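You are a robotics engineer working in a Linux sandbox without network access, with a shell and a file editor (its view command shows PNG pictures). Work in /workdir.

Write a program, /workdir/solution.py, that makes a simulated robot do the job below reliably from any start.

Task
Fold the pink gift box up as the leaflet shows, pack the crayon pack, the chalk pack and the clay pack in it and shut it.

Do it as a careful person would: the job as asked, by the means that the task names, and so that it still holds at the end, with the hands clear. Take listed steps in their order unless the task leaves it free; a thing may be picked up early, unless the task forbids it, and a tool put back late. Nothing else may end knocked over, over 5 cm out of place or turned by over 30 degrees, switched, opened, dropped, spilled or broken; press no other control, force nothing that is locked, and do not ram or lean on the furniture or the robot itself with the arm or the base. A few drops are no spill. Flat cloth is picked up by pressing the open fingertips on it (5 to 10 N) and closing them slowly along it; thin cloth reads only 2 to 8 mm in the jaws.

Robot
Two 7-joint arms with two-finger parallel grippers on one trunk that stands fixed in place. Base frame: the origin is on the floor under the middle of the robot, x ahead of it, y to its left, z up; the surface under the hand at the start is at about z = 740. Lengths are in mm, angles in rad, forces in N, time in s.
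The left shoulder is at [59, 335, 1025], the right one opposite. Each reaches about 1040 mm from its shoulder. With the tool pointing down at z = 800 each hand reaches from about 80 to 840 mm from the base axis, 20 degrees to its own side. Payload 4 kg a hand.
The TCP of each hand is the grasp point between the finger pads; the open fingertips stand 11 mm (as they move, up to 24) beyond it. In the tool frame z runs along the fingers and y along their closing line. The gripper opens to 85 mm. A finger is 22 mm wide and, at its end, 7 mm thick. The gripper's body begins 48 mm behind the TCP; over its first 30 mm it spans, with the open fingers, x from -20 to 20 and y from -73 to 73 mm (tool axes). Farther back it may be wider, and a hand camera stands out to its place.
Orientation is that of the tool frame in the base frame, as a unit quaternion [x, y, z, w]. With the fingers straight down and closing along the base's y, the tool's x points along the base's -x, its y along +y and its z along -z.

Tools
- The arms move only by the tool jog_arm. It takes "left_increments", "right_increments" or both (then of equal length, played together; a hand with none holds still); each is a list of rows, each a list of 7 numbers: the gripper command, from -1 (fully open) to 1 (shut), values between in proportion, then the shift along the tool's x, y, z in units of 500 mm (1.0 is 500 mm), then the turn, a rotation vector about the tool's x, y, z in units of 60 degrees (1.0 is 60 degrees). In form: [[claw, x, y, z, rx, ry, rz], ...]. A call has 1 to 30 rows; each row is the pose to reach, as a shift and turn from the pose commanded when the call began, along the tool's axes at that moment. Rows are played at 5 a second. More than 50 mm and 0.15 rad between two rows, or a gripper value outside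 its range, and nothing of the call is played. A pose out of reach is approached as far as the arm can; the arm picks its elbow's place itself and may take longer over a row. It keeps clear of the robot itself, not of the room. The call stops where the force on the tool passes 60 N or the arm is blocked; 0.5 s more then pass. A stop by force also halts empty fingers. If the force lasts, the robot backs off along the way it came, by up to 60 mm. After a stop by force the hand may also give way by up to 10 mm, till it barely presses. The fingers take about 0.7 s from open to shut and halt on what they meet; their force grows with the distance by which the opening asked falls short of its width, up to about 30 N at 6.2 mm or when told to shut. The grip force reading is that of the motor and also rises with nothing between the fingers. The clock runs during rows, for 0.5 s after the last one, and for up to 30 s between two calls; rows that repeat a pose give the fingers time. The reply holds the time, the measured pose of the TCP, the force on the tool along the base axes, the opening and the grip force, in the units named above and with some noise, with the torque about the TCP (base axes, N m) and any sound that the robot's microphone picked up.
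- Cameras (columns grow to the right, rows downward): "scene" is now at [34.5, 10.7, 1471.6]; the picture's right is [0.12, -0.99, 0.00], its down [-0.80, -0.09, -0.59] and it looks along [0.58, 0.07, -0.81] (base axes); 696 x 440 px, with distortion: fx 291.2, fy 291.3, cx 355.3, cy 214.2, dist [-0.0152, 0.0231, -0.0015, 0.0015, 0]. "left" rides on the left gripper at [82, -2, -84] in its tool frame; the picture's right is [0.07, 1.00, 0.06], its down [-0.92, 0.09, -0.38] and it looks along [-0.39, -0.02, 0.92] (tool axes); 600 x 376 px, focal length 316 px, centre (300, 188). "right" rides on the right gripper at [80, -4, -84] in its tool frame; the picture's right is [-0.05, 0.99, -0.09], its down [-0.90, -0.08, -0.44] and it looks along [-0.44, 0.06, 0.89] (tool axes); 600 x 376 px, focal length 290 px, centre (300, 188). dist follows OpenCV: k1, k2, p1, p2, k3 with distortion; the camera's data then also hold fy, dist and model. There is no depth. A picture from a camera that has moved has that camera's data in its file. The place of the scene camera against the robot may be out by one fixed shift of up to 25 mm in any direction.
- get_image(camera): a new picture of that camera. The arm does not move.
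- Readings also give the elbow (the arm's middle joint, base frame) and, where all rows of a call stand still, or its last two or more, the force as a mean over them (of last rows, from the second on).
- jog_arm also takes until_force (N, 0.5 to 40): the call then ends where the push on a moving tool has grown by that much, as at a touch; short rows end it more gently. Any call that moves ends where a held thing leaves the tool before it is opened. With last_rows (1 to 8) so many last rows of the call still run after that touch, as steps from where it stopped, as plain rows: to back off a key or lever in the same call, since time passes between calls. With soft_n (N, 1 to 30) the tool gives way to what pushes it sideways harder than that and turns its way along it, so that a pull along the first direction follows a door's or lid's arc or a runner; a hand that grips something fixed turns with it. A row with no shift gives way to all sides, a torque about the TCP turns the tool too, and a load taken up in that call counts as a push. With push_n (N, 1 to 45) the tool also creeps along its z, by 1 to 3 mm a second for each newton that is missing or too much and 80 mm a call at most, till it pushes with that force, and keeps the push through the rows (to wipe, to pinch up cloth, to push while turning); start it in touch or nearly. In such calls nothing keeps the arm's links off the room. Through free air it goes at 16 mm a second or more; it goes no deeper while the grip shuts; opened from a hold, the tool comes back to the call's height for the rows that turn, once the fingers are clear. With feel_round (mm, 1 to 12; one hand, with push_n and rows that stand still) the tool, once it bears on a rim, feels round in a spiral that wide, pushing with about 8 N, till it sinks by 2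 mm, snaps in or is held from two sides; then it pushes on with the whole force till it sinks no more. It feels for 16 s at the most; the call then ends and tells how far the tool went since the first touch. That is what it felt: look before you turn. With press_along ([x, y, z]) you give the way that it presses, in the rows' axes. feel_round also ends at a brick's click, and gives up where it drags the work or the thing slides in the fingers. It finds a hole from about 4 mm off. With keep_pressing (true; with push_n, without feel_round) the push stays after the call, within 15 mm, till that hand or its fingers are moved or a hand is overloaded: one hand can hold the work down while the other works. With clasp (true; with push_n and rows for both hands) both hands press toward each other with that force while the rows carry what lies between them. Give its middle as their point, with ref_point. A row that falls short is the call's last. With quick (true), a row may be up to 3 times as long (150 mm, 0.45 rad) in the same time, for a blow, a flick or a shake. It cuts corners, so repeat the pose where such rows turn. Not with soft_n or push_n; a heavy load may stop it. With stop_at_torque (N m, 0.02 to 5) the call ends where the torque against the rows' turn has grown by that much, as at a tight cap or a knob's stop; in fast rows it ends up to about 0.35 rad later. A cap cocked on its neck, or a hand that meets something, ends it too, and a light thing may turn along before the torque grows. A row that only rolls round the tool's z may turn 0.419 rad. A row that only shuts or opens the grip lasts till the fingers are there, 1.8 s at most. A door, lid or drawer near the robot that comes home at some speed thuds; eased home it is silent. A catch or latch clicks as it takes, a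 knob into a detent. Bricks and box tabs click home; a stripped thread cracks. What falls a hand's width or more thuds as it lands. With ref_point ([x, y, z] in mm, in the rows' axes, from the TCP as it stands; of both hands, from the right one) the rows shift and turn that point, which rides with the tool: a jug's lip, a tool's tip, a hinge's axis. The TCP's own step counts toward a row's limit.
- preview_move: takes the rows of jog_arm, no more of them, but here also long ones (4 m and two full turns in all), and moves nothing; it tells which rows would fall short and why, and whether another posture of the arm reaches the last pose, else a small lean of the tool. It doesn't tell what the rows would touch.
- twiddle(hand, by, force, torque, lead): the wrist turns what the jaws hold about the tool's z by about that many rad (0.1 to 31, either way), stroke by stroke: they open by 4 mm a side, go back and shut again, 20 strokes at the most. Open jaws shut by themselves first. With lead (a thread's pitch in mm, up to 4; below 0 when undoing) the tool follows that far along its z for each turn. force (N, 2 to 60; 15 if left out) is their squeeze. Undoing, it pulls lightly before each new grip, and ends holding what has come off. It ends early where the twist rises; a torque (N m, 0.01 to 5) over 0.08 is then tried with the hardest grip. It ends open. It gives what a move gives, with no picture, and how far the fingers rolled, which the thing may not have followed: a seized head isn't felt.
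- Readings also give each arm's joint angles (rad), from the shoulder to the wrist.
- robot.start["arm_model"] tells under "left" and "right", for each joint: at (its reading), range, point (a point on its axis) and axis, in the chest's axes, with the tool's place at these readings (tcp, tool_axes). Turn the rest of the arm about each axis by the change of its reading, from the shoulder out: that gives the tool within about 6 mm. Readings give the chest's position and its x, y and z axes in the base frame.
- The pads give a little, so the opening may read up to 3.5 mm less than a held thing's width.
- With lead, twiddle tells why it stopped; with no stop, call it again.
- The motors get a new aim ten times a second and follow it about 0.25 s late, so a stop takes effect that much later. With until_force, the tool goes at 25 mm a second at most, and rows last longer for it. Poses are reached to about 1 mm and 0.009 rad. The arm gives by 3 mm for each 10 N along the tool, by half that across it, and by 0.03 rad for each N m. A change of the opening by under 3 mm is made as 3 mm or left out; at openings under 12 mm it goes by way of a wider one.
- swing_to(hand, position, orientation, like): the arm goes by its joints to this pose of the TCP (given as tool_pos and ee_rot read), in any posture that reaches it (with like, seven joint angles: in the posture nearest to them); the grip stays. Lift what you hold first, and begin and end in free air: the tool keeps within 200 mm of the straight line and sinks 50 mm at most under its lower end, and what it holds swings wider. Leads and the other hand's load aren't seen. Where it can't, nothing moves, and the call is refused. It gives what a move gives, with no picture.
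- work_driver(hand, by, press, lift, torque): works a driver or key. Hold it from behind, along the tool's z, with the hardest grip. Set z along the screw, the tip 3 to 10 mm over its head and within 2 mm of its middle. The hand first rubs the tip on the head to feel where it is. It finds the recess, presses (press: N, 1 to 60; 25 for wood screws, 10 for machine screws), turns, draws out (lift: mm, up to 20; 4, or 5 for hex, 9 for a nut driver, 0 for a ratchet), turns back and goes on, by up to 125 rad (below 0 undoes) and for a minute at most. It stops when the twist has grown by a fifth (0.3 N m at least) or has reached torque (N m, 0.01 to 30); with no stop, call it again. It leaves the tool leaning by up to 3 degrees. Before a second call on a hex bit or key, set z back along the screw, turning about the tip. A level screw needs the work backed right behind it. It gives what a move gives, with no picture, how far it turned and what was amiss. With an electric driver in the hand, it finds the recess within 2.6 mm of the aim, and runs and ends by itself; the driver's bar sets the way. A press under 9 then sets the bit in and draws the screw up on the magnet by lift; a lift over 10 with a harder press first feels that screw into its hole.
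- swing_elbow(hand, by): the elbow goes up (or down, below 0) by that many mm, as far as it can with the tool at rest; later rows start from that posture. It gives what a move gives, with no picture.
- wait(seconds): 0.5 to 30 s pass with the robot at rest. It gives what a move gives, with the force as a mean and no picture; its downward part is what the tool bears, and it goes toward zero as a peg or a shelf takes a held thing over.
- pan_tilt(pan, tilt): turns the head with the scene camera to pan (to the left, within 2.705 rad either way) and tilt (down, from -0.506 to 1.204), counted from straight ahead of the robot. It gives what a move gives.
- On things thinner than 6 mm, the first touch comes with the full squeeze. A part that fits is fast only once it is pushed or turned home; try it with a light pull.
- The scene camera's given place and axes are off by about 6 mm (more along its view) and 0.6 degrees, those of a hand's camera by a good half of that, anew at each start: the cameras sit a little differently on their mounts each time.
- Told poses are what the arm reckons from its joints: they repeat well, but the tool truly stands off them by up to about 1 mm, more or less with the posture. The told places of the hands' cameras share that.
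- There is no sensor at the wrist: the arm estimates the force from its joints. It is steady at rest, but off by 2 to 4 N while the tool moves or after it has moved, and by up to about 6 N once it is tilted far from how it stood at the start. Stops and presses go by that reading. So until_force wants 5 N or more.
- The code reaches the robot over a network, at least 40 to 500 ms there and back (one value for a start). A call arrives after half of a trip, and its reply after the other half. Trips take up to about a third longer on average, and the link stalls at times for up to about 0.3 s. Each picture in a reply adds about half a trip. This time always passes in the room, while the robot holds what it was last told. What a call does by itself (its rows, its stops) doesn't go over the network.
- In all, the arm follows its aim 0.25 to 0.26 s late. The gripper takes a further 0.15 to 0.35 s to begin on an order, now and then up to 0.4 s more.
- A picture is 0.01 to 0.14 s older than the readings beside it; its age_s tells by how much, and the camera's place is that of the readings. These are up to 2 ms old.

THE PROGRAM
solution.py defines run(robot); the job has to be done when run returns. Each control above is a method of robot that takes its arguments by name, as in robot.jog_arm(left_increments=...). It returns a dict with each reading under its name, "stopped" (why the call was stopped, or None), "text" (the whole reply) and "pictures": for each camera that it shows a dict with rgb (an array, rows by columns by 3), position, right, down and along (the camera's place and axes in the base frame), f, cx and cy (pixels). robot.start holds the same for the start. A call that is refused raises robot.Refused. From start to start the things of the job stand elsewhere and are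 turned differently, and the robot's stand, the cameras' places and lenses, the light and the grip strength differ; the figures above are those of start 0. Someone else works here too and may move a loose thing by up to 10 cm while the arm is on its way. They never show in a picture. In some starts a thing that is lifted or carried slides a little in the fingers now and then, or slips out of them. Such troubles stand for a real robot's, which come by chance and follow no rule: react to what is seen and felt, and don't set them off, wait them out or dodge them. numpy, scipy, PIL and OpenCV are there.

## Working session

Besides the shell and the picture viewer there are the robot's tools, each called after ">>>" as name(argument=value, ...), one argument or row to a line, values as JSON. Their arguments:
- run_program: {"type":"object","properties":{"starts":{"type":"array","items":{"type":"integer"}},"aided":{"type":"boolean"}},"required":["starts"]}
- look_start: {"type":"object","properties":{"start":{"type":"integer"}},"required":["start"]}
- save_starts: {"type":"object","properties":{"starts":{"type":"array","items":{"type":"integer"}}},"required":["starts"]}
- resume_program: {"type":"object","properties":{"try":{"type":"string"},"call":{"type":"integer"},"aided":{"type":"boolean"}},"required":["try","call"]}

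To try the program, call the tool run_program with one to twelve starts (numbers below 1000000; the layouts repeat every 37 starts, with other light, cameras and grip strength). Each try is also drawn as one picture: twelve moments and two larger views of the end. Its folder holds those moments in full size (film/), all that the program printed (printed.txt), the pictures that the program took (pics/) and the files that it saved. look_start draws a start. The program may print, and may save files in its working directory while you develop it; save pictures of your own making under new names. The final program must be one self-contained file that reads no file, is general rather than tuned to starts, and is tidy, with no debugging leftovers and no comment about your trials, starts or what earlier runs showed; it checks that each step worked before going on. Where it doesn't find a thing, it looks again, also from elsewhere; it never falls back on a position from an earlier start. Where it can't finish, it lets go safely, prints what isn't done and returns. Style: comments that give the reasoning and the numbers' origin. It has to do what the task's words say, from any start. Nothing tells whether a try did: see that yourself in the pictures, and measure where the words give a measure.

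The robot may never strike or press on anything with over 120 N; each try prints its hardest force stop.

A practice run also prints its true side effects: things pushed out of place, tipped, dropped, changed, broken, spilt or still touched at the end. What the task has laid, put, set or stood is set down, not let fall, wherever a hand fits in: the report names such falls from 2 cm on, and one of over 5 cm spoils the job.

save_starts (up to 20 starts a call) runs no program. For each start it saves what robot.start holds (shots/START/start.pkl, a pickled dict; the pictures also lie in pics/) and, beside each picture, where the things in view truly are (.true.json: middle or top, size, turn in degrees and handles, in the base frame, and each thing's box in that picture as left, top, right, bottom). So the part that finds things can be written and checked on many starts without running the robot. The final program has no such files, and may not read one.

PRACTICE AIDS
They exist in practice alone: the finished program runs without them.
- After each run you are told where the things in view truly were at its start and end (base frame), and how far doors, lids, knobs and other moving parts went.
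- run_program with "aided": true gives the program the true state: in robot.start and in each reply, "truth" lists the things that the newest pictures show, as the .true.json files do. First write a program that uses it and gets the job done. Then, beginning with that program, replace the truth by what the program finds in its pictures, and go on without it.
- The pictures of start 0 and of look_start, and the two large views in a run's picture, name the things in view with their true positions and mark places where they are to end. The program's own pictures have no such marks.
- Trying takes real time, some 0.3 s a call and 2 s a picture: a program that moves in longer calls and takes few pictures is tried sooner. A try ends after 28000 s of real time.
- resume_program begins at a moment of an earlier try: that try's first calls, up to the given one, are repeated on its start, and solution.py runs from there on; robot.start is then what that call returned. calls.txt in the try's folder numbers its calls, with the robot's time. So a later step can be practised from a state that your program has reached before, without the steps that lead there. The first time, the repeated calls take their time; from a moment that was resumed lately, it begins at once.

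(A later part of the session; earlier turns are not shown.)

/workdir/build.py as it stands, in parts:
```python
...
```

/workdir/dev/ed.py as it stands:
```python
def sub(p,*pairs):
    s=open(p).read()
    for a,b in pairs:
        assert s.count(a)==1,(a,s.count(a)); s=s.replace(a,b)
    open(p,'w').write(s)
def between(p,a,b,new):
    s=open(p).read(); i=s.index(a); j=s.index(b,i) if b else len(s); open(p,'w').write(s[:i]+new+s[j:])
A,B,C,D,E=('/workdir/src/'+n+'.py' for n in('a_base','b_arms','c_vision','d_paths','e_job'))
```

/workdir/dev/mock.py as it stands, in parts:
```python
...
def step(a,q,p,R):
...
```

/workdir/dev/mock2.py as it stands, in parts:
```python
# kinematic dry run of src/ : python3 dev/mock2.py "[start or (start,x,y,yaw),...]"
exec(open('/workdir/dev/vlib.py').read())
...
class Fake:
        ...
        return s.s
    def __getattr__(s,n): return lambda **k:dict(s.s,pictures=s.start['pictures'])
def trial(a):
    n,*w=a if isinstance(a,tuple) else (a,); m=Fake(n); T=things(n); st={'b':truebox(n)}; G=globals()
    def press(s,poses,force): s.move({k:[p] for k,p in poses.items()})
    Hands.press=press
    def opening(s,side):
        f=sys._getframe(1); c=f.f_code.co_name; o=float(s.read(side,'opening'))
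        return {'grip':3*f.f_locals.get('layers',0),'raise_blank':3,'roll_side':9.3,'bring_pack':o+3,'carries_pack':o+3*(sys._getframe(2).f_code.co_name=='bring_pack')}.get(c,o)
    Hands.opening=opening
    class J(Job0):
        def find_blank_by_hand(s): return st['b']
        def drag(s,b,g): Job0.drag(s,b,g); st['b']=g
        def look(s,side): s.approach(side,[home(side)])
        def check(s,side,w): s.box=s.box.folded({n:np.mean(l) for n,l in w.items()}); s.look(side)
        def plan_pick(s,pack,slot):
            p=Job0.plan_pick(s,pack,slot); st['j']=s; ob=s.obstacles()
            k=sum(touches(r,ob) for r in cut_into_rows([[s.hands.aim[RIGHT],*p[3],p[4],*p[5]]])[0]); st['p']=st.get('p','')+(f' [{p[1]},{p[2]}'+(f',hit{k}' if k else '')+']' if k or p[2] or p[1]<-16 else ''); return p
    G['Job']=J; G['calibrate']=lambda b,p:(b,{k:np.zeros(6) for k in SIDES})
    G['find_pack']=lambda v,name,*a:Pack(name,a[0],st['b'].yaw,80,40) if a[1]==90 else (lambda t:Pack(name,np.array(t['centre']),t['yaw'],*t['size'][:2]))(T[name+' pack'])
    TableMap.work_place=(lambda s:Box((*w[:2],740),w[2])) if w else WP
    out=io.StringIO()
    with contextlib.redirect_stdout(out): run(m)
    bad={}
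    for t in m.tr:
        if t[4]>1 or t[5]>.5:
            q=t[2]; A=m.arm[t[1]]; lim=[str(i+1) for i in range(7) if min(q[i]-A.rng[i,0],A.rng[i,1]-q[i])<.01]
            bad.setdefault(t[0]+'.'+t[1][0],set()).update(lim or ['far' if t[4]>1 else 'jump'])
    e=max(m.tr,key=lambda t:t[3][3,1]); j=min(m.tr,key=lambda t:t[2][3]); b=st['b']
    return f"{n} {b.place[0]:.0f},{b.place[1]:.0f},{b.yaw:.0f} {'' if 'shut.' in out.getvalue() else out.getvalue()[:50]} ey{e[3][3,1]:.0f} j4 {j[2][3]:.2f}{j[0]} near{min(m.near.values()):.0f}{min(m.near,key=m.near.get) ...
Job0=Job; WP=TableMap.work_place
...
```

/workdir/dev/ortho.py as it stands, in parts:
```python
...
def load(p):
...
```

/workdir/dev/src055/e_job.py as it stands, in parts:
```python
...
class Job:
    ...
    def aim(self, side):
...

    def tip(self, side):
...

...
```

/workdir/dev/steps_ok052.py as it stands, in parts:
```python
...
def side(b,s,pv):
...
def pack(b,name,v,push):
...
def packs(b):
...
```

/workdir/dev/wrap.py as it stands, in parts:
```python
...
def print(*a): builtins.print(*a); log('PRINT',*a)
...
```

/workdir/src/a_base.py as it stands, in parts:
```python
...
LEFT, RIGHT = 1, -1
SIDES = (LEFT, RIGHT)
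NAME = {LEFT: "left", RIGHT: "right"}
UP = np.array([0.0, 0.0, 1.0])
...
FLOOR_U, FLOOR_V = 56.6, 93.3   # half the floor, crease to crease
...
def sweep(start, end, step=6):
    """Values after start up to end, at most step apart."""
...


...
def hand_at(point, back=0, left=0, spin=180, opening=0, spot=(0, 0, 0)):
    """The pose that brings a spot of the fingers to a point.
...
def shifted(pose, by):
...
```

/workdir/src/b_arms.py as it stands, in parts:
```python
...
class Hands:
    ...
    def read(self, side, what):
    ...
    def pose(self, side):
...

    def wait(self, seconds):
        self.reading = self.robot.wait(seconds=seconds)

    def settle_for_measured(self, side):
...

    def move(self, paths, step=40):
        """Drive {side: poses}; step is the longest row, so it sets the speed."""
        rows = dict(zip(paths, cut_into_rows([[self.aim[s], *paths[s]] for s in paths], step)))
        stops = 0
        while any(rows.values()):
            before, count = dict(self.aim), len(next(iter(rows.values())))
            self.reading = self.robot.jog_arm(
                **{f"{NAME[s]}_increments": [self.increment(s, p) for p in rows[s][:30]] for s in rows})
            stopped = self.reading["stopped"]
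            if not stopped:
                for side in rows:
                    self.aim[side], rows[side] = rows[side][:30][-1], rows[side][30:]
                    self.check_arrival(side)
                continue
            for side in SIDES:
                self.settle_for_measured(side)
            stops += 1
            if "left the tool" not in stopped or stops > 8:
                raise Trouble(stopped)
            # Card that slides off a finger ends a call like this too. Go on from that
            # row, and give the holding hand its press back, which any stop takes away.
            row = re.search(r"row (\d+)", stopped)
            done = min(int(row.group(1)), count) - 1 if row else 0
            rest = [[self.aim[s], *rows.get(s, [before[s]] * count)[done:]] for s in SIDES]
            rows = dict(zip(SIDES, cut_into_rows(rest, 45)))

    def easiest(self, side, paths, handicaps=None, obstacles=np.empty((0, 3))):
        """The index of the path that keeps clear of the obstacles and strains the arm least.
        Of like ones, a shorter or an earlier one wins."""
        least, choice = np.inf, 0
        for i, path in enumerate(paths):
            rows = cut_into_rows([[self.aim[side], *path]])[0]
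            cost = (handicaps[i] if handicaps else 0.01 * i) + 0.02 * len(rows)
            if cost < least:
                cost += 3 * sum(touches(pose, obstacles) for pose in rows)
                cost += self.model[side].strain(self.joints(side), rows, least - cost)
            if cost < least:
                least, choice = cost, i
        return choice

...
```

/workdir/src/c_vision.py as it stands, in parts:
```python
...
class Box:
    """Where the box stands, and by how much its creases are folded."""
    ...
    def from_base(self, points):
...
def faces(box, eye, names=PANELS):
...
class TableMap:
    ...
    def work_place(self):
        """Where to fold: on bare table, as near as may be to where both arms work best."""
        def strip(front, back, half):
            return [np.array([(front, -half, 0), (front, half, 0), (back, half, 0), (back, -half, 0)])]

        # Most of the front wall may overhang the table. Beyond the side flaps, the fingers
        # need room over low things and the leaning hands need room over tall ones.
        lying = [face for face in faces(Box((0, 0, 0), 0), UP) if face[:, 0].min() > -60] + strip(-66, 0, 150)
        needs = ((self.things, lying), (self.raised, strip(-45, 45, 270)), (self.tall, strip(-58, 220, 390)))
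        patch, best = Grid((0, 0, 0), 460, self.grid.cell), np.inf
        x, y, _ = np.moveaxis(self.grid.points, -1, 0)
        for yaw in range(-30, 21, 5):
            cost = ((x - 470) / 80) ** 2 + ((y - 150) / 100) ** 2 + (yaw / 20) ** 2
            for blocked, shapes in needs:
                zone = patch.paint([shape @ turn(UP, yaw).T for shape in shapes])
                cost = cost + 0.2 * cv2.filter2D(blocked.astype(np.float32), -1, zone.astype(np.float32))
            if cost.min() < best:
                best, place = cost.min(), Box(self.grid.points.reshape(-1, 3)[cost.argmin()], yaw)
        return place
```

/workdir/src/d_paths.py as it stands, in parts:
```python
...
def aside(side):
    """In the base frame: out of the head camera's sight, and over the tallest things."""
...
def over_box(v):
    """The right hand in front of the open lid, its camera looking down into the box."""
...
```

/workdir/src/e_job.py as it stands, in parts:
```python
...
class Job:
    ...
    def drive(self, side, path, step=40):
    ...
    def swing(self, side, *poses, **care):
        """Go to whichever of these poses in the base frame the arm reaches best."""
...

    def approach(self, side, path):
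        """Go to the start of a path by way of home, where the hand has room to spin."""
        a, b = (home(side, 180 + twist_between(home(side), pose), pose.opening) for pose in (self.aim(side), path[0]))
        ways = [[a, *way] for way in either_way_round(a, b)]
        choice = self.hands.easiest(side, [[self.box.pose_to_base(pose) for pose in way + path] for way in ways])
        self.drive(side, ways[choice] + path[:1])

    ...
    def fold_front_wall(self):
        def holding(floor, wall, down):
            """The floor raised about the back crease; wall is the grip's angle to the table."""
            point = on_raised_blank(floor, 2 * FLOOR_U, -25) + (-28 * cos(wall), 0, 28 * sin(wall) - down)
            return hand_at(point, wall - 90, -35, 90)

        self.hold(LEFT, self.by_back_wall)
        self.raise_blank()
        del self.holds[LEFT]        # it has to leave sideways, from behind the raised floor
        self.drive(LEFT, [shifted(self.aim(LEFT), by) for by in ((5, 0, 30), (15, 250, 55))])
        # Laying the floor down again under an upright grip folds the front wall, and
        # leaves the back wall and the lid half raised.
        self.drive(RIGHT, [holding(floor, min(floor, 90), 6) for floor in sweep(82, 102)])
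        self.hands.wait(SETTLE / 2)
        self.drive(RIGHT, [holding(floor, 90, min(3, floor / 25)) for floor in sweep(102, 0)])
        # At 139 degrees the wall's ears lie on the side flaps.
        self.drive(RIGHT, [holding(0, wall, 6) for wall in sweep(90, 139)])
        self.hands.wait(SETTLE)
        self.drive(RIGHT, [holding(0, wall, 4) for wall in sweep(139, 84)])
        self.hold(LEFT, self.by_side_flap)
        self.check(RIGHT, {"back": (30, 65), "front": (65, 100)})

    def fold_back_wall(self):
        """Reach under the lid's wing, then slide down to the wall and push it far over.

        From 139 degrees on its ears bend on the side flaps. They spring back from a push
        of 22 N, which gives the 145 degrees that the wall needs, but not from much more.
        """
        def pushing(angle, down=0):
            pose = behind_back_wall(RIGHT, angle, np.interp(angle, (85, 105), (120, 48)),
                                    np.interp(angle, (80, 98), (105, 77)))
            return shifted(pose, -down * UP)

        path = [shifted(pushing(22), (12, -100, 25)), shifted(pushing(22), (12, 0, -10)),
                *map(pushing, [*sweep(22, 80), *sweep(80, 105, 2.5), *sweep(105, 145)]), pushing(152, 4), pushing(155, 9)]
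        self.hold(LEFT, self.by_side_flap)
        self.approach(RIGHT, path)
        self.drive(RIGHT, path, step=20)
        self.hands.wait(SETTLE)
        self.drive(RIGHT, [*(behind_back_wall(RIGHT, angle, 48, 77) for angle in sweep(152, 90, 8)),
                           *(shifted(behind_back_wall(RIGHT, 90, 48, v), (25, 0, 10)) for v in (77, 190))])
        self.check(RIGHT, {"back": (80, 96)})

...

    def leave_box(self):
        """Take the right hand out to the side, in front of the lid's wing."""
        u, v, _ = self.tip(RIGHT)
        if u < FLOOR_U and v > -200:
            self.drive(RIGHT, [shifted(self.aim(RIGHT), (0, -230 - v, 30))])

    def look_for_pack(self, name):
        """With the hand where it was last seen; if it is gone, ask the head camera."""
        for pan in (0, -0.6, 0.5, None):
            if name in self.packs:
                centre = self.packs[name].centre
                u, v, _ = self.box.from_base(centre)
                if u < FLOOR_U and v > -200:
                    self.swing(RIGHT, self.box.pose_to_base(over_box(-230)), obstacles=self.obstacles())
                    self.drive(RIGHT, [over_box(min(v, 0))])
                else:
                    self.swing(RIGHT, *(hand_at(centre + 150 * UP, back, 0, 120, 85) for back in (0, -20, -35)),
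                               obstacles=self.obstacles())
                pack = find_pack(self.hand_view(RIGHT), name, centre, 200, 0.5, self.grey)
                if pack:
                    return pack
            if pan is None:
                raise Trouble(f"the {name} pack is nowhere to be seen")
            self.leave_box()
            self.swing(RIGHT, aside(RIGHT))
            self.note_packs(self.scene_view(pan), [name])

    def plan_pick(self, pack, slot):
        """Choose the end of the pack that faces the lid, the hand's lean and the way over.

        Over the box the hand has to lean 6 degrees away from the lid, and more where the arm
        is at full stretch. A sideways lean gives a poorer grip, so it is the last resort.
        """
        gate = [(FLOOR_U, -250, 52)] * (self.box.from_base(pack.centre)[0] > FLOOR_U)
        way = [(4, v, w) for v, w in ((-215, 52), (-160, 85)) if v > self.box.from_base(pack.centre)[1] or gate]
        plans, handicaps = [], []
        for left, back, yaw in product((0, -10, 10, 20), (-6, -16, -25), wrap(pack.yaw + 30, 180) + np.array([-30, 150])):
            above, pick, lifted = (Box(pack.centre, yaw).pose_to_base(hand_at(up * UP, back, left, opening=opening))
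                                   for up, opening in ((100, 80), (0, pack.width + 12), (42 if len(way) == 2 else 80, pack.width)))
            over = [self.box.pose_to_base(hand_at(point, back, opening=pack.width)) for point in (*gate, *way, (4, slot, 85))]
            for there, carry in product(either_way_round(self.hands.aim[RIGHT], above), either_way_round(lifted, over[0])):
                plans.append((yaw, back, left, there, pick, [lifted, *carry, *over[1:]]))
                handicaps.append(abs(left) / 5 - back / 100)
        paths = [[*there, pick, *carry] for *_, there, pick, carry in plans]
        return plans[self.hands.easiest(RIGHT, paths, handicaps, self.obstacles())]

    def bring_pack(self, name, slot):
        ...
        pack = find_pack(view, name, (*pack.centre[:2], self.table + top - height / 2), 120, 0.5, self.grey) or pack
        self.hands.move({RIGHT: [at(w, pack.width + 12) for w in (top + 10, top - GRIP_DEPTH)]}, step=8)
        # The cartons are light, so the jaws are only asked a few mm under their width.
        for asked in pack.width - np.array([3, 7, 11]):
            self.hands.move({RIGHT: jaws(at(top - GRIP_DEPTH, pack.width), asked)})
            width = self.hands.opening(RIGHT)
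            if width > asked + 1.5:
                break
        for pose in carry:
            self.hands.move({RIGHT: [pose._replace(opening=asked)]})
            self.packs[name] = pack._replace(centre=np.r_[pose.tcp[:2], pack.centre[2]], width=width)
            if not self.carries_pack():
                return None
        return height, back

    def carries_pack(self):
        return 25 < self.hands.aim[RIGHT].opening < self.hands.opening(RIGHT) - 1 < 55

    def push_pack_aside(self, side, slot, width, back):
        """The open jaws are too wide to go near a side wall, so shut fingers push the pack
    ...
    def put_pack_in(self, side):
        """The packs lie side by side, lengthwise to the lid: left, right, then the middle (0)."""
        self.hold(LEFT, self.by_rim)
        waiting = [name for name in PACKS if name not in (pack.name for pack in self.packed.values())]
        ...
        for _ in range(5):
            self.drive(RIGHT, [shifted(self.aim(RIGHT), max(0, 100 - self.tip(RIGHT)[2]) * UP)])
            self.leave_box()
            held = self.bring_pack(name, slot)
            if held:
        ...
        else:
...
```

```bash
cd /workdir && python3 - <<'EOF'
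exec(open('dev/ed.py').read())
sub(E,('''        gate = [(FLOOR_U, -250, 52)] * (self.box.from_base(pack.centre)[0] > FLOOR_U)
        way = [(4, v, w) for v, w in ((-215, 52), (-160, 85)) if v > self.box.from_base(pack.centre)[1] or gate]
''','''        way = [(4, -215, 52), (4, -160, 85), (4, slot, 85)]
        if self.near_box(pack.centre):
            way = way[-1:]
        elif self.box.from_base(pack.centre)[0] > FLOOR_U:
            way.insert(0, (FLOOR_U, -250, 52))      # round the open lid
'''),('(42 if len(way) == 2 else 80, pack.width)','(way[0][2] - 10, pack.width)'),('for point in (*gate, *way, (4, slot, 85))]','for point in way]'),
('''    def leave_box(self):
        """Take the right hand out to the side, in front of the lid's wing."""
        u, v, _ = self.tip(RIGHT)
        if u < FLOOR_U and v > -200:
            self.drive(RIGHT, [shifted(self.aim(RIGHT), (0, -230 - v, 30))])
''','''    def near_box(self, point):
        u, v, _ = self.box.from_base(point)
        return abs(u) < FLOOR_U and v > -200

    def leave_box(self):
        """Raise the right hand and, if it is near the box, take it out to the side."""
        _, v, w = self.tip(RIGHT)
        raised = shifted(self.aim(RIGHT), max(0, 110 - w) * UP)
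        self.drive(RIGHT, [raised, shifted(raised, (0, (-230 - v) * self.near_box(self.hands.aim[RIGHT].tcp), 0))])
'''),('''                u, v, _ = self.box.from_base(centre)
                if u < FLOOR_U and v > -200:
''','''                if self.near_box(centre):
'''),('over_box(min(v, 0))','over_box(min(self.box.from_base(centre)[1], 0))'),
('''            self.drive(RIGHT, [shifted(self.aim(RIGHT), max(0, 100 - self.tip(RIGHT)[2]) * UP)])
''',''),
('''        for pose in carry:
            self.hands.move({RIGHT: [pose._replace(opening=asked)]})
            self.packs[name] = pack._replace(centre=np.r_[pose.tcp[:2], pack.centre[2]], width=width)
            if not self.carries_pack():
                return None
        return height, back
''','''        self.hands.move({RIGHT: [pose._replace(opening=asked) for pose in carry]}, carrying=True)
        self.packs[name] = pack._replace(centre=np.r_[self.hands.pose(RIGHT).tcp[:2], pack.centre[2]], width=width)
        return (height, back) if self.hands.carries(RIGHT) else None
'''),('''    def carries_pack(self):
        return 25 < self.hands.aim[RIGHT].opening < self.hands.opening(RIGHT) - 1 < 55

''',''),('self.carries_pack()','self.hands.carries(RIGHT)'))
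sub(B,('def move(self, paths, step=40):\n        """Drive {side: poses}; step is the longest row, so it sets the speed."""','''def move(self, paths, step=40, carrying=False):
        """Drive {side: poses}; step is the longest row, so it sets the speed. A hand that
        is carrying something stays where it loses it."""'''),
('''            # Card that slides''','''            if carrying and not all(map(self.carries, paths)):
                return
            # Card that slides'''),
('''    def wait(self''','''    def carries(self, side):
        """Whether something as wide as a pack keeps the jaws from the opening asked."""
        return 25 < self.aim[side].opening < self.opening(side) - 1 < 55

    def wait(self'''))
sub('dev/mock2.py',("'carries_pack'","'carries'"))
EOF
export OMP_NUM_THREADS=1 OPENBLAS_NUM_THREADS=1; time python3 dev/mock2.py "range(37)" | cut -c1-250
```

```text
0 472,150,0  ey491 j4 0.36bring_pack436 near128bring_pack463  fold_ear308.r:jump
1 380,150,0  ey472 j4 1.24bring_pack463 near128bring_pack463  push_round298.r:jump fold_ear308.r:jump roll_side337.r:jump fold_tuck535.r:jump shut_lid548.r:jump
2 460,150,0  ey467 j4 1.01bring_pack463 near128bring_pack463  fold_ear308.r:jump
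3 468,178,0  ey504 j4 0.85bring_pack463 near127push_pack_aside473  fold_ear308.r:jump
4 436,206,-5  ey498 j4 0.78bring_pack463 near128bring_pack463  fold_ear308.r:jump
5 472,150,0  ey474 j4 0.98fold_front_wall266 near128bring_pack463  
6 456,222,0  ey518 j4 0.63bring_pack463 near128push_pack_aside473  
7 448,150,0  ey482 j4 0.69look_for_pack398 near128bring_pack463  fold_ear308.r:jump
8 460,194,0  ey502 j4 0.81bring_pack463 near128bring_pack463  fold_ear308.r:jump
9 416,146,0  ey471 j4 1.17bring_pack463 near128bring_pack463  fold_ear308.r:jump
10 448,190,5  ey529 j4 0.87fold_front_wall266 near128bring_pack463  
11 456,198,0  ey522 j4 0.56drag171 near128bring_pack463  fold_ear308.r:jump
12 428,234,-10  ey531 j4 0.61bring_pack463 near128bring_pack463  fold_ear308.r:jump
13 472,218,0  ey527 j4 0.69put_pack_in506 near127bring_pack463  
14 472,154,0  ey490 j4 0.96bring_pack463 near127push_pack_aside473  fold_ear308.r:jump
15 536,150,-15  ey596 j4 0.03fold_front_wall259 near128bring_pack463  fold_front_wall259.l:4/6 by_side_flap79.l:4/6 fold_ear308.r:jump right_back_wall315.l:4/6 right_back_wall316.l:4/6
16 396,82,-5  ey444 j4 1.36fold_front_wall259 near128bring_pack463  push_round297.r:jump push_round298.r:4
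17 436,214,5  ey685 j4 0.80bring_pack463 near128bring_pack463  fold_ear308.r:jump roll_side347.l:1/3/7 roll_side350.l:1/3/7 roll_side351.l:1/3/7 roll_side353.l:1/3/7 roll_side354.l:1/3/7 roll_side357.l:1/3/7 roll_side360.l:1/3/7 by_side_wall90.l:1/3/
18 424,214,-10  ey514 j4 0.76bring_pack463 near128bring_pack463  push_round297.r:jump fold_ear308.r:jump
19 408,286,0  ey556 j4 0.28bring_pack463 near127push_pack_aside473  
20 468,158,0  ey502 j4 0.98fold_front_wall266 near128bring_pack463  [-25,0] fold_ear308.r:jump
21 468,170,0  ey499 j4 0.91bring_pack463 near128bring_pack463  fold_ear308.r:jump
22 463,231,-5  ey519 j4 0.62put_pack_in506 near127bring_pack463  fold_ear308.r:jump
23 448,158,0  ey478 j4 1.01bring_pack463 near128bring_pack463  fold_ear308.r:jump
24 476,206,-5  ey504 j4 0.63bring_pack463 near128bring_pack463  
25 576,170,5  ey495 j4 0.03fold_front_wall266 near127bring_pack463  [-25,-10] fold_front_wall266.r:4 fold_front_wall268.r:4 fold_back_wall286.r:4/7 fold_back_wall287.r:4/7
26 472,210,10  ey514 j4 0.41fold_front_wall266 near127bring_pack463  
27 468,154,0  ey479 j4 0.97bring_pack463 near127push_pack_aside473  fold_ear308.r:jump
28 468,150,0  ey482 j4 1.00bring_pack463 near128bring_pack463  fold_ear308.r:jump
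29 456,158,0  ey504 j4 1.00bring_pack463 near128bring_pack463  fold_ear308.r:jump
30 468,150,0  ey481 j4 0.23bring_pack436 near127push_pack_aside473  fold_ear308.r:jump
31 460,154,-5  ey476 j4 0.95fold_front_wall259 near128push_pack_aside473  fold_ear308.r:jump
32 436,254,0  ey554 j4 0.57put_pack_in506 near127bring_pack463  
33 468,162,5  ey489 j4 0.84fold_front_wall266 near128bring_pack463  
34 536,178,0  ey503 j4 0.44fold_front_wall266 near127bring_pack463  
35 472,150,0  ey474 j4 0.98bring_pack463 near128bring_pack463  fold_ear308.r:jump
36 472,170,0  ey505 j4 0.88bring_pack463 near128bring_pack463  fold_ear308.r:jump
real	1m5.201s
user	2m6.462s
sys	0m0.393s
```

```bash
cd /workdir && sed -i 's/^    bad={}$/    bad={}; trial.m=m/' dev/mock2.py && cat > /tmp/b.py <<'EOF'
import sys; sys.path.insert(0,'/workdir/dev')
from mock2 import *
print(trial(eval(sys.argv[1]))[:100]); m=trial.m; h=sys.argv[2]; last=None
print(m.arm[h].rng.T.round(2))
tr=[t for t in m.tr if t[1]==h]
for i,t in enumerate(tr):
    if (i==len(tr)-1 or tr[i+1][0]!=t[0] or t[5]>.5) and any(k in t[0] for k in sys.argv[3:]): print(t[0],t[2].round(2),t[3][3].round(),round(t[4],1),round(t[5],2))
EOF
export OMP_NUM_THREADS=1 OPENBLAS_NUM_THREADS=1; python3 /tmp/b.py 17 left measure by_ fold_ear right_back roll | head -24;  python3 /tmp/b.py 30 right fold_ear push_round | head -10
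```

```text
17 436,214,5  ey685 j4 0.80bring_pack463 near128bring_pack463  fold_ear308.r:jump roll_side347.l:1/3
[[-3.05 -2.2  -3.05  0.03 -3.05 -2.04 -3.05]
 [ 3.05  2.2   3.05  2.53  3.05  2.04  3.05]]
measure207 [ 2.32 -0.42  2.73  1.76 -0.23  1.23 -2.71] [ 189.  444. 1410.] 0 0.11
by_back_wall73 [ 2.65 -0.95  2.43  1.5   0.1   1.07 -1.83] [ 368.  474. 1273.] 0 0.08
by_back_wall74 [ 2.67 -1.05  2.46  1.52  0.14  0.96 -1.81] [ 391.  480. 1237.] 0 0.05
by_side_flap79 [ 2.03 -0.7   2.28  2.02  0.13  0.74 -1.41] [ 193.  563. 1350.] 0 0.14
by_side_flap80 [ 2.13 -0.89  2.44  2.07  0.25  0.51 -1.42] [ 247.  595. 1294.] 0 0.07
fold_ear308 [ 2.23 -0.44  2.61  1.76 -0.18  1.21 -2.77] [ 182.  460. 1407.] 0 0.0
fold_ear308 [ 2.15 -0.47  2.49  1.77 -0.13  1.2  -2.83] [ 176.  476. 1403.] 0 0.0
right_back_wall315 [ 2.2  -0.96  2.49  1.41 -0.14  1.26 -2.77] [ 273.  597. 1271.] 0 0.12
right_back_wall316 [ 2.17 -0.96  2.45  1.42 -0.1   1.28 -2.81] [ 267.  603. 1270.] 0 0.02
right_back_wall317 [ 2.09 -0.49  2.39  1.77 -0.08  1.19 -2.88] [ 171.  490. 1399.] 0 0.0
roll_side337 [ 1.81 -0.93  2.41  1.85 -0.05  0.89 -2.44] [ 156.  650. 1281.] 0 0.1
roll_side338 [ 1.84 -1.01  2.45  1.86 -0.01  0.82 -2.42] [ 169.  668. 1252.] 0 0.04
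roll_side340 [ 1.87 -1.    2.43  1.93 -0.03  0.74 -2.44] [ 179.  661. 1256.] 0 0.02
roll_side342 [ 2.16 -0.56  2.38  2.16 -0.14  0.55 -2.78] [ 196.  504. 1384.] 0 0.06
roll_side345 [ 2.14 -0.62  2.42  2.16 -0.11  0.53 -2.75] [ 203.  523. 1371.] 0 0.0
roll_side346 [ 2.29 -0.67  2.46  2.22 -0.12  0.36 -2.81] [ 244.  513. 1357.] 0 0.02
roll_side347 [ 3.05 -0.64  3.05  2.34 -0.15  0.04 -3.05] [ 311.  334. 1363.] 26.9 0.01
roll_side350 [ 3.05 -0.63  3.05  2.35 -0.15  0.03 -3.05] [ 310.  334. 1364.] 28.0 0.0
roll_side351 [ 3.05 -0.64  3.05  2.35 -0.15  0.03 -3.05] [ 310.  334. 1364.] 28.1 0.0
roll_side353 [ 3.05 -0.64  3.05  2.35 -0.15  0.03 -3.05] [ 310.  334. 1364.] 28.1 0.0
roll_side354 [ 3.05 -0.45  3.05  2.33 -0.14  0.24 -3.05] [ 245.  328. 1403.] 34.0 0.0
30 468,150,0  ey481 j4 0.23bring_pack436 near127push_pack_aside473  fold_ear308.r:jump
[[-3.05 -2.2  -3.05  0.03 -3.05 -2.04 -3.05]
 [ 3.05  2.2   3.05  2.53  3.05  2.04  3.05]]
push_round297 [-0.33  0.83 -1.12  2.15  0.87  0.37  1.83] [ 348. -437. 1313.] 0 0.21
push_round298 [-0.03  1.17 -1.06  1.69  0.83  0.57  1.9 ] [ 445. -349. 1195.] 0 0.01
push_round300 [-0.23  1.06 -1.2   1.75  0.74  0.7   2.  ] [ 413. -423. 1235.] 0 0.07
fold_ear308 [-0.32  0.9  -1.36  1.57  0.59  1.06  2.11] [ 367. -442. 1290.] 0 0.0
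push_round297 [-0.46  1.28 -1.3   1.6   0.75  0.71  2.37] [ 416. -516. 1152.] 0 0.11
push_round298 [ 0.29  0.92 -0.33  2.    0.65 -0.46  2.19] [ 381. -241. 1281.] 0 0.01
push_round300 [-0.03  0.76 -0.56  2.09  0.98 -0.27  1.95] [ 348. -344. 1332.] 0 0.13
```

```bash
cd /workdir && python3 - <<'EOF'
import pickle,numpy as np
for s in range(37):
    d=pickle.load(open(f'shots/{s}/start.pkl','rb'))
    for h in('left','right'):
        q=np.array(d[h+'_joint angles'])
        if q[1]<0.2 or abs(q[0])>1 or q[2]>0 or q[5]<.8 or q[6]<1.5 or s<2: print(s,h,q.round(2),np.round(d[h+'_tool_pos']),np.round(d[h+'_elbow']))
for n in('007','013','021'):
    d=pickle.load(open(f'runs/055_start30/p{n}.pkl','rb'))['last']; print(n,[(d[h+'_joint angles'],d[h+'_elbow']) for h in('left','right')])
EOF
```

```text
0 left [-0.26  0.53 -0.93  1.35  0.42  1.46  2.49] [ 507.  197. 1047.] [ 261.  391. 1389.]
0 right [-0.36  0.44 -0.87  1.43  0.34  1.42  2.62] [ 487. -239. 1054.] [ 221. -398. 1408.]
1 left [ 0.8   0.33  0.02  1.42 -0.01  1.39  2.37] [ 376.   15. 1057.] [ 160.  236. 1423.]
1 right [ 0.04  0.71  0.77  1.23 -0.48  1.38 -2.44] [ 578. -520.  970.] [ 337. -327. 1341.]
5 right [ 0.64  0.51  1.21  1.48 -0.48  1.48 -2.57] [ 501. -377. 1047.] [ 235. -212. 1389.]
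9 right [ 0.58  0.6   1.16  1.62 -0.56  1.31 -2.47] [ 507. -390.  975.] [ 267. -206. 1370.]
16 right [ 0.57  0.47  1.14  1.65 -0.44  1.31 -2.5 ] [ 475. -410. 1005.] [ 228. -233. 1398.]
17 left [ 2.33 -0.77  1.4   1.57  0.77  1.69  2.26] [ 461.  290. 1064.] [ 266.  533. 1331.]
19 left [-0.22  0.46  0.57  1.4  -0.25  1.36 -2.35] [ 464.  592. 1022.] [ 245.  378. 1400.]
19 right [ 0.5   0.42  0.75  1.63 -0.3   1.21 -2.83] [ 499. -335.  983.] [ 218. -251. 1407.]
007 [([0.051, 0.325, 0.26, 1.428, -0.251, 1.438, -1.333], [195.9, 328.9, 1423.1]), ([-0.531, 0.384, -0.595, 1.408, 0.038, 1.403, 1.538], [190.0, -414.1, 1416.3])]
013 [([-0.145, 0.48, 0.211, 1.606, -0.534, 1.262, -1.019], [253.0, 364.1, 1397.1]), ([-0.091, 0.625, -0.733, 1.532, 0.024, 0.897, 1.063], [301.2, -359.0, 1369.0])]
021 [([0.063, 0.517, 0.543, 1.607, -0.665, 1.351, -2.461], [271.0, 323.0, 1389.0]), ([-0.239, 0.792, -1.127, 1.52, 0.438, 0.949, 2.299], [345.0, -408.9, 1325.1])]
```

```bash
cd /workdir && cat dev/mock.py | sed -n 1,25p; python3 - <<'EOF'
exec(open('dev/ed.py').read())
sub(B,('''    def easiest''','''    def unwind(self, side, pose):
        """Go to a pose in free air with the elbow straight up and the wrist's last joint
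        in the half of its range from which the hand can spin to every pose of the job."""
        self.reading = self.robot.swing_to(hand=NAME[side], position=pose.tcp.tolist(),
                                           orientation=Rotation.from_matrix(pose.axes).as_quat().tolist(),
                                           like=[0, 0.4, 0, 1.4, 0, 1.4, -1.5 * side])
        self.settle_for_measured(side)

    def easiest'''))
sub(E,('''        for side in SIDES:
            self.swing(side, aside(side))
''','''        for side in sorted(SIDES, key=lambda s: -s * self.hands.aim[s].tcp[1]):     # the outer hand first
            self.step_aside(side)
'''),('            self.swing(RIGHT, aside(RIGHT))\n','            self.step_aside(RIGHT)\n'),
('''    def approach''','''    def step_aside(self, side):
        try:
            self.hands.unwind(side, aside(side))
        except self.robot.Refused:
            self.swing(side, aside(side))

    def approach'''))
sub(C,('''        lying = [face for face in faces(Box((0, 0, 0), 0), UP) if face[:, 0].min() > -60] + strip(-66, 0, 150)
''','''        lying = [face.clip((-48, -np.inf, 0)) for face in faces(Box((0, 0, 0), 0), UP)]
'''),('# Most of the front wall may overhang the table.','# The front wall may overhang the table.'))
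sub('dev/mock2.py',("    def __getattr__(s,n)","""    def swing_to(s,hand,position,orientation,like):
        s.s=dict(s.s); q=np.array(like,float)
        for i in range(10): q,e=mock.step(s.arm[hand],q,np.array(position),Rotation.from_quat(orientation).as_matrix())
        s.q[hand]=q; s.s.update({hand+'_tool_pos':position,hand+'_ee_rot':orientation,hand+'_joint angles':q}); return s.s
    def __getattr__(s,n)"""),("k+':'+'/'.join(sorted(v)) for k,v in bad.items())","k+':'+'/'.join(sorted(v))+'=%.0f'%max(t[4] for t in m.tr if t[0]+'.'+t[1][0]==k) for k,v in bad.items() if v!={'jump'})+' J%d'%sum(v=={'jump'} for v in bad.values())"))
EOF
export OMP_NUM_THREADS=1 OPENBLAS_NUM_THREADS=1; python3 dev/mock2.py "[1,12,15,16,17,19,25,30,34,(25,540,170,5),(25,550,130,5),(15,530,100,-15),(15,530,100,-10)]" | cut -c1-300
```

```text
# dry run of solution.py against a kinematic robot (DLS IK)
import pickle,json,sys,runpy,os,numpy as np
sys.path.insert(0,'/workdir/dev')
from kin import *
GAIN=float(os.environ.get('GAIN',0.003)); MODE=os.environ.get('MODE','mid')
def step(a,q,p,R):
    for it in range(12):
        pp,RR,J,P=a.jac(q); e=np.r_[(p-pp)/1000,Rot.from_matrix(R@RR.T).as_rotvec()]
        if it and abs(e).max()<3e-4: return q,0
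        free=np.ones(7)
        for _ in range(4):
            Jf=J*free; Ji=Jf.T@np.linalg.inv(Jf@Jf.T+1e-4*np.eye(6)); d=Ji@e
            if GAIN and it==0: d+=(np.eye(7)-Ji@Jf)@(GAIN*free*((a.rng.mean(1) if MODE=='mid' else a.at)-q))
            bad=((q>=a.rng[:,1])&(d>0))|((q<=a.rng[:,0])&(d<0))
            if not bad.any(): break
            free[bad]=0
        q=np.clip(q+d*min(1,.2/abs(d).max()),*a.rng.T)
    return q,max(abs(e[:3]).max()*1000,abs(e[3:]).max()*100)
class M:
    class Refused(Exception): pass
    def __init__(s):
        s.start=pickle.load(open('/workdir/shots/30/start.pkl','rb')); s.start['truth']=json.load(open('/workdir/shots/30/pics/000_scene.true.json'))['things']
        s.start.update(stopped=None,text=''); s.s=dict(s.start); s.n=0; s.arm={h:Arm(h) for h in('left','right')}; s.q={h:s.arm[h].at for h in s.arm}; s.tr=[]
    def jog_arm(s,**k):
        s.s=dict(s.s); s.n+=1
1 380,150,0  ey508 j4 1.24bring_pack469 near128bring_pack469   J4
12 428,234,-10  ey519 j4 0.61bring_pack469 near128bring_pack469   J1
15 536,154,-10  ey484 j4 0.03fold_front_wall265 near128bring_pack469  fold_front_wall265.l:4/6=17 J0
16 396,82,-5  ey474 j4 1.35fold_front_wall265 near128bring_pack469  push_round303.r:4=0 push_round304.r:4/5=3 fold_tuck537.r:4/5/7=67 fold_tuck539.r:4/5/7=40 let_go228.r:4/5=2 J2
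17 436,214,5  ey530 j4 0.80bring_pack469 near128bring_pack469   J0
19 408,286,0  ey559 j4 0.28bring_pack469 near127push_pack_aside479   J0
25 556,186,5  ey510 j4 0.03fold_front_wall272 near127bring_pack469  [-25,-10] fold_front_wall272.r:4=21 fold_front_wall274.r:4=4 fold_back_wall293.r:4=9 J0
30 468,150,0  ey492 j4 0.23bring_pack442 near127push_pack_aside479   J0
34 520,162,-5  ey491 j4 0.47fold_front_wall265 near128bring_pack469   J0
25 540,170,5  ey505 j4 0.03fold_front_wall272 near127bring_pack469  [-25,-10] fold_front_wall272.r:4=4 J0
25 550,130,5  ey485 j4 0.11fold_front_wall272 near128bring_pack469  [-25,-10]  J0
15 530,100,-15  ey441 j4 0.03fold_front_wall265 near128bring_pack469  fold_front_wall265.l:4/6=26 J1
15 530,100,-10  ey440 j4 0.03fold_front_wall265 near128bring_pack469  fold_front_wall265.l:4/6=2 J1
```

```bash
cd /workdir && python3 - <<'EOF'
exec(open('dev/ed.py').read())
sub(E,('''[shifted(self.aim(LEFT), by) for by in ((5, 0, 30), (15, 250, 55))]''','''[shifted(self.aim(LEFT), (5, 0, 30)), hand_at((108, 290, 55), 17, 0, 90)]'''),
('[holding(floor, min(floor, 90), 6) for floor in sweep(82, 102)]','[holding(floor, 84, 6) for floor in sweep(82, 103)]'),
('[holding(floor, 90, min(3, floor / 25)) for floor in sweep(102, 0)]','[holding(floor, 84, min(3, floor / 25)) for floor in sweep(103, 0)]'),
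('for wall in sweep(90, 139)]','for wall in sweep(84, 139)]'),
('''        path = [shifted(pushing(22), (12, -100, 25)), shifted(pushing(22), (12, 0, -10)),
                *map(pushing, [*sweep(22, 80),''','''        path = [shifted(pushing(22), (0, -75, 10)), shifted(pushing(22), (6, 0, -10)),
                *map(pushing, [*sweep(22, 80),'''))
EOF
export OMP_NUM_THREADS=1 OPENBLAS_NUM_THREADS=1; python3 dev/mock2.py "[1,15,25,30]" | cut -c1-300; python3 build.py dev
```

```text
1 380,150,0  ey504 j4 1.24bring_pack469 near128bring_pack469   J5
15 536,154,-10  ey479 j4 0.03fold_front_wall265 near128bring_pack469  fold_front_wall265.l:4=2 J0
25 556,186,5  ey509 j4 0.03fold_front_wall272 near127bring_pack469  [-25,-10] fold_front_wall272.r:4=21 fold_front_wall274.r:4=4 fold_back_wall293.r:4=4 J0
30 468,150,0  ey489 j4 0.23bring_pack442 near127push_pack_aside479   J1
```

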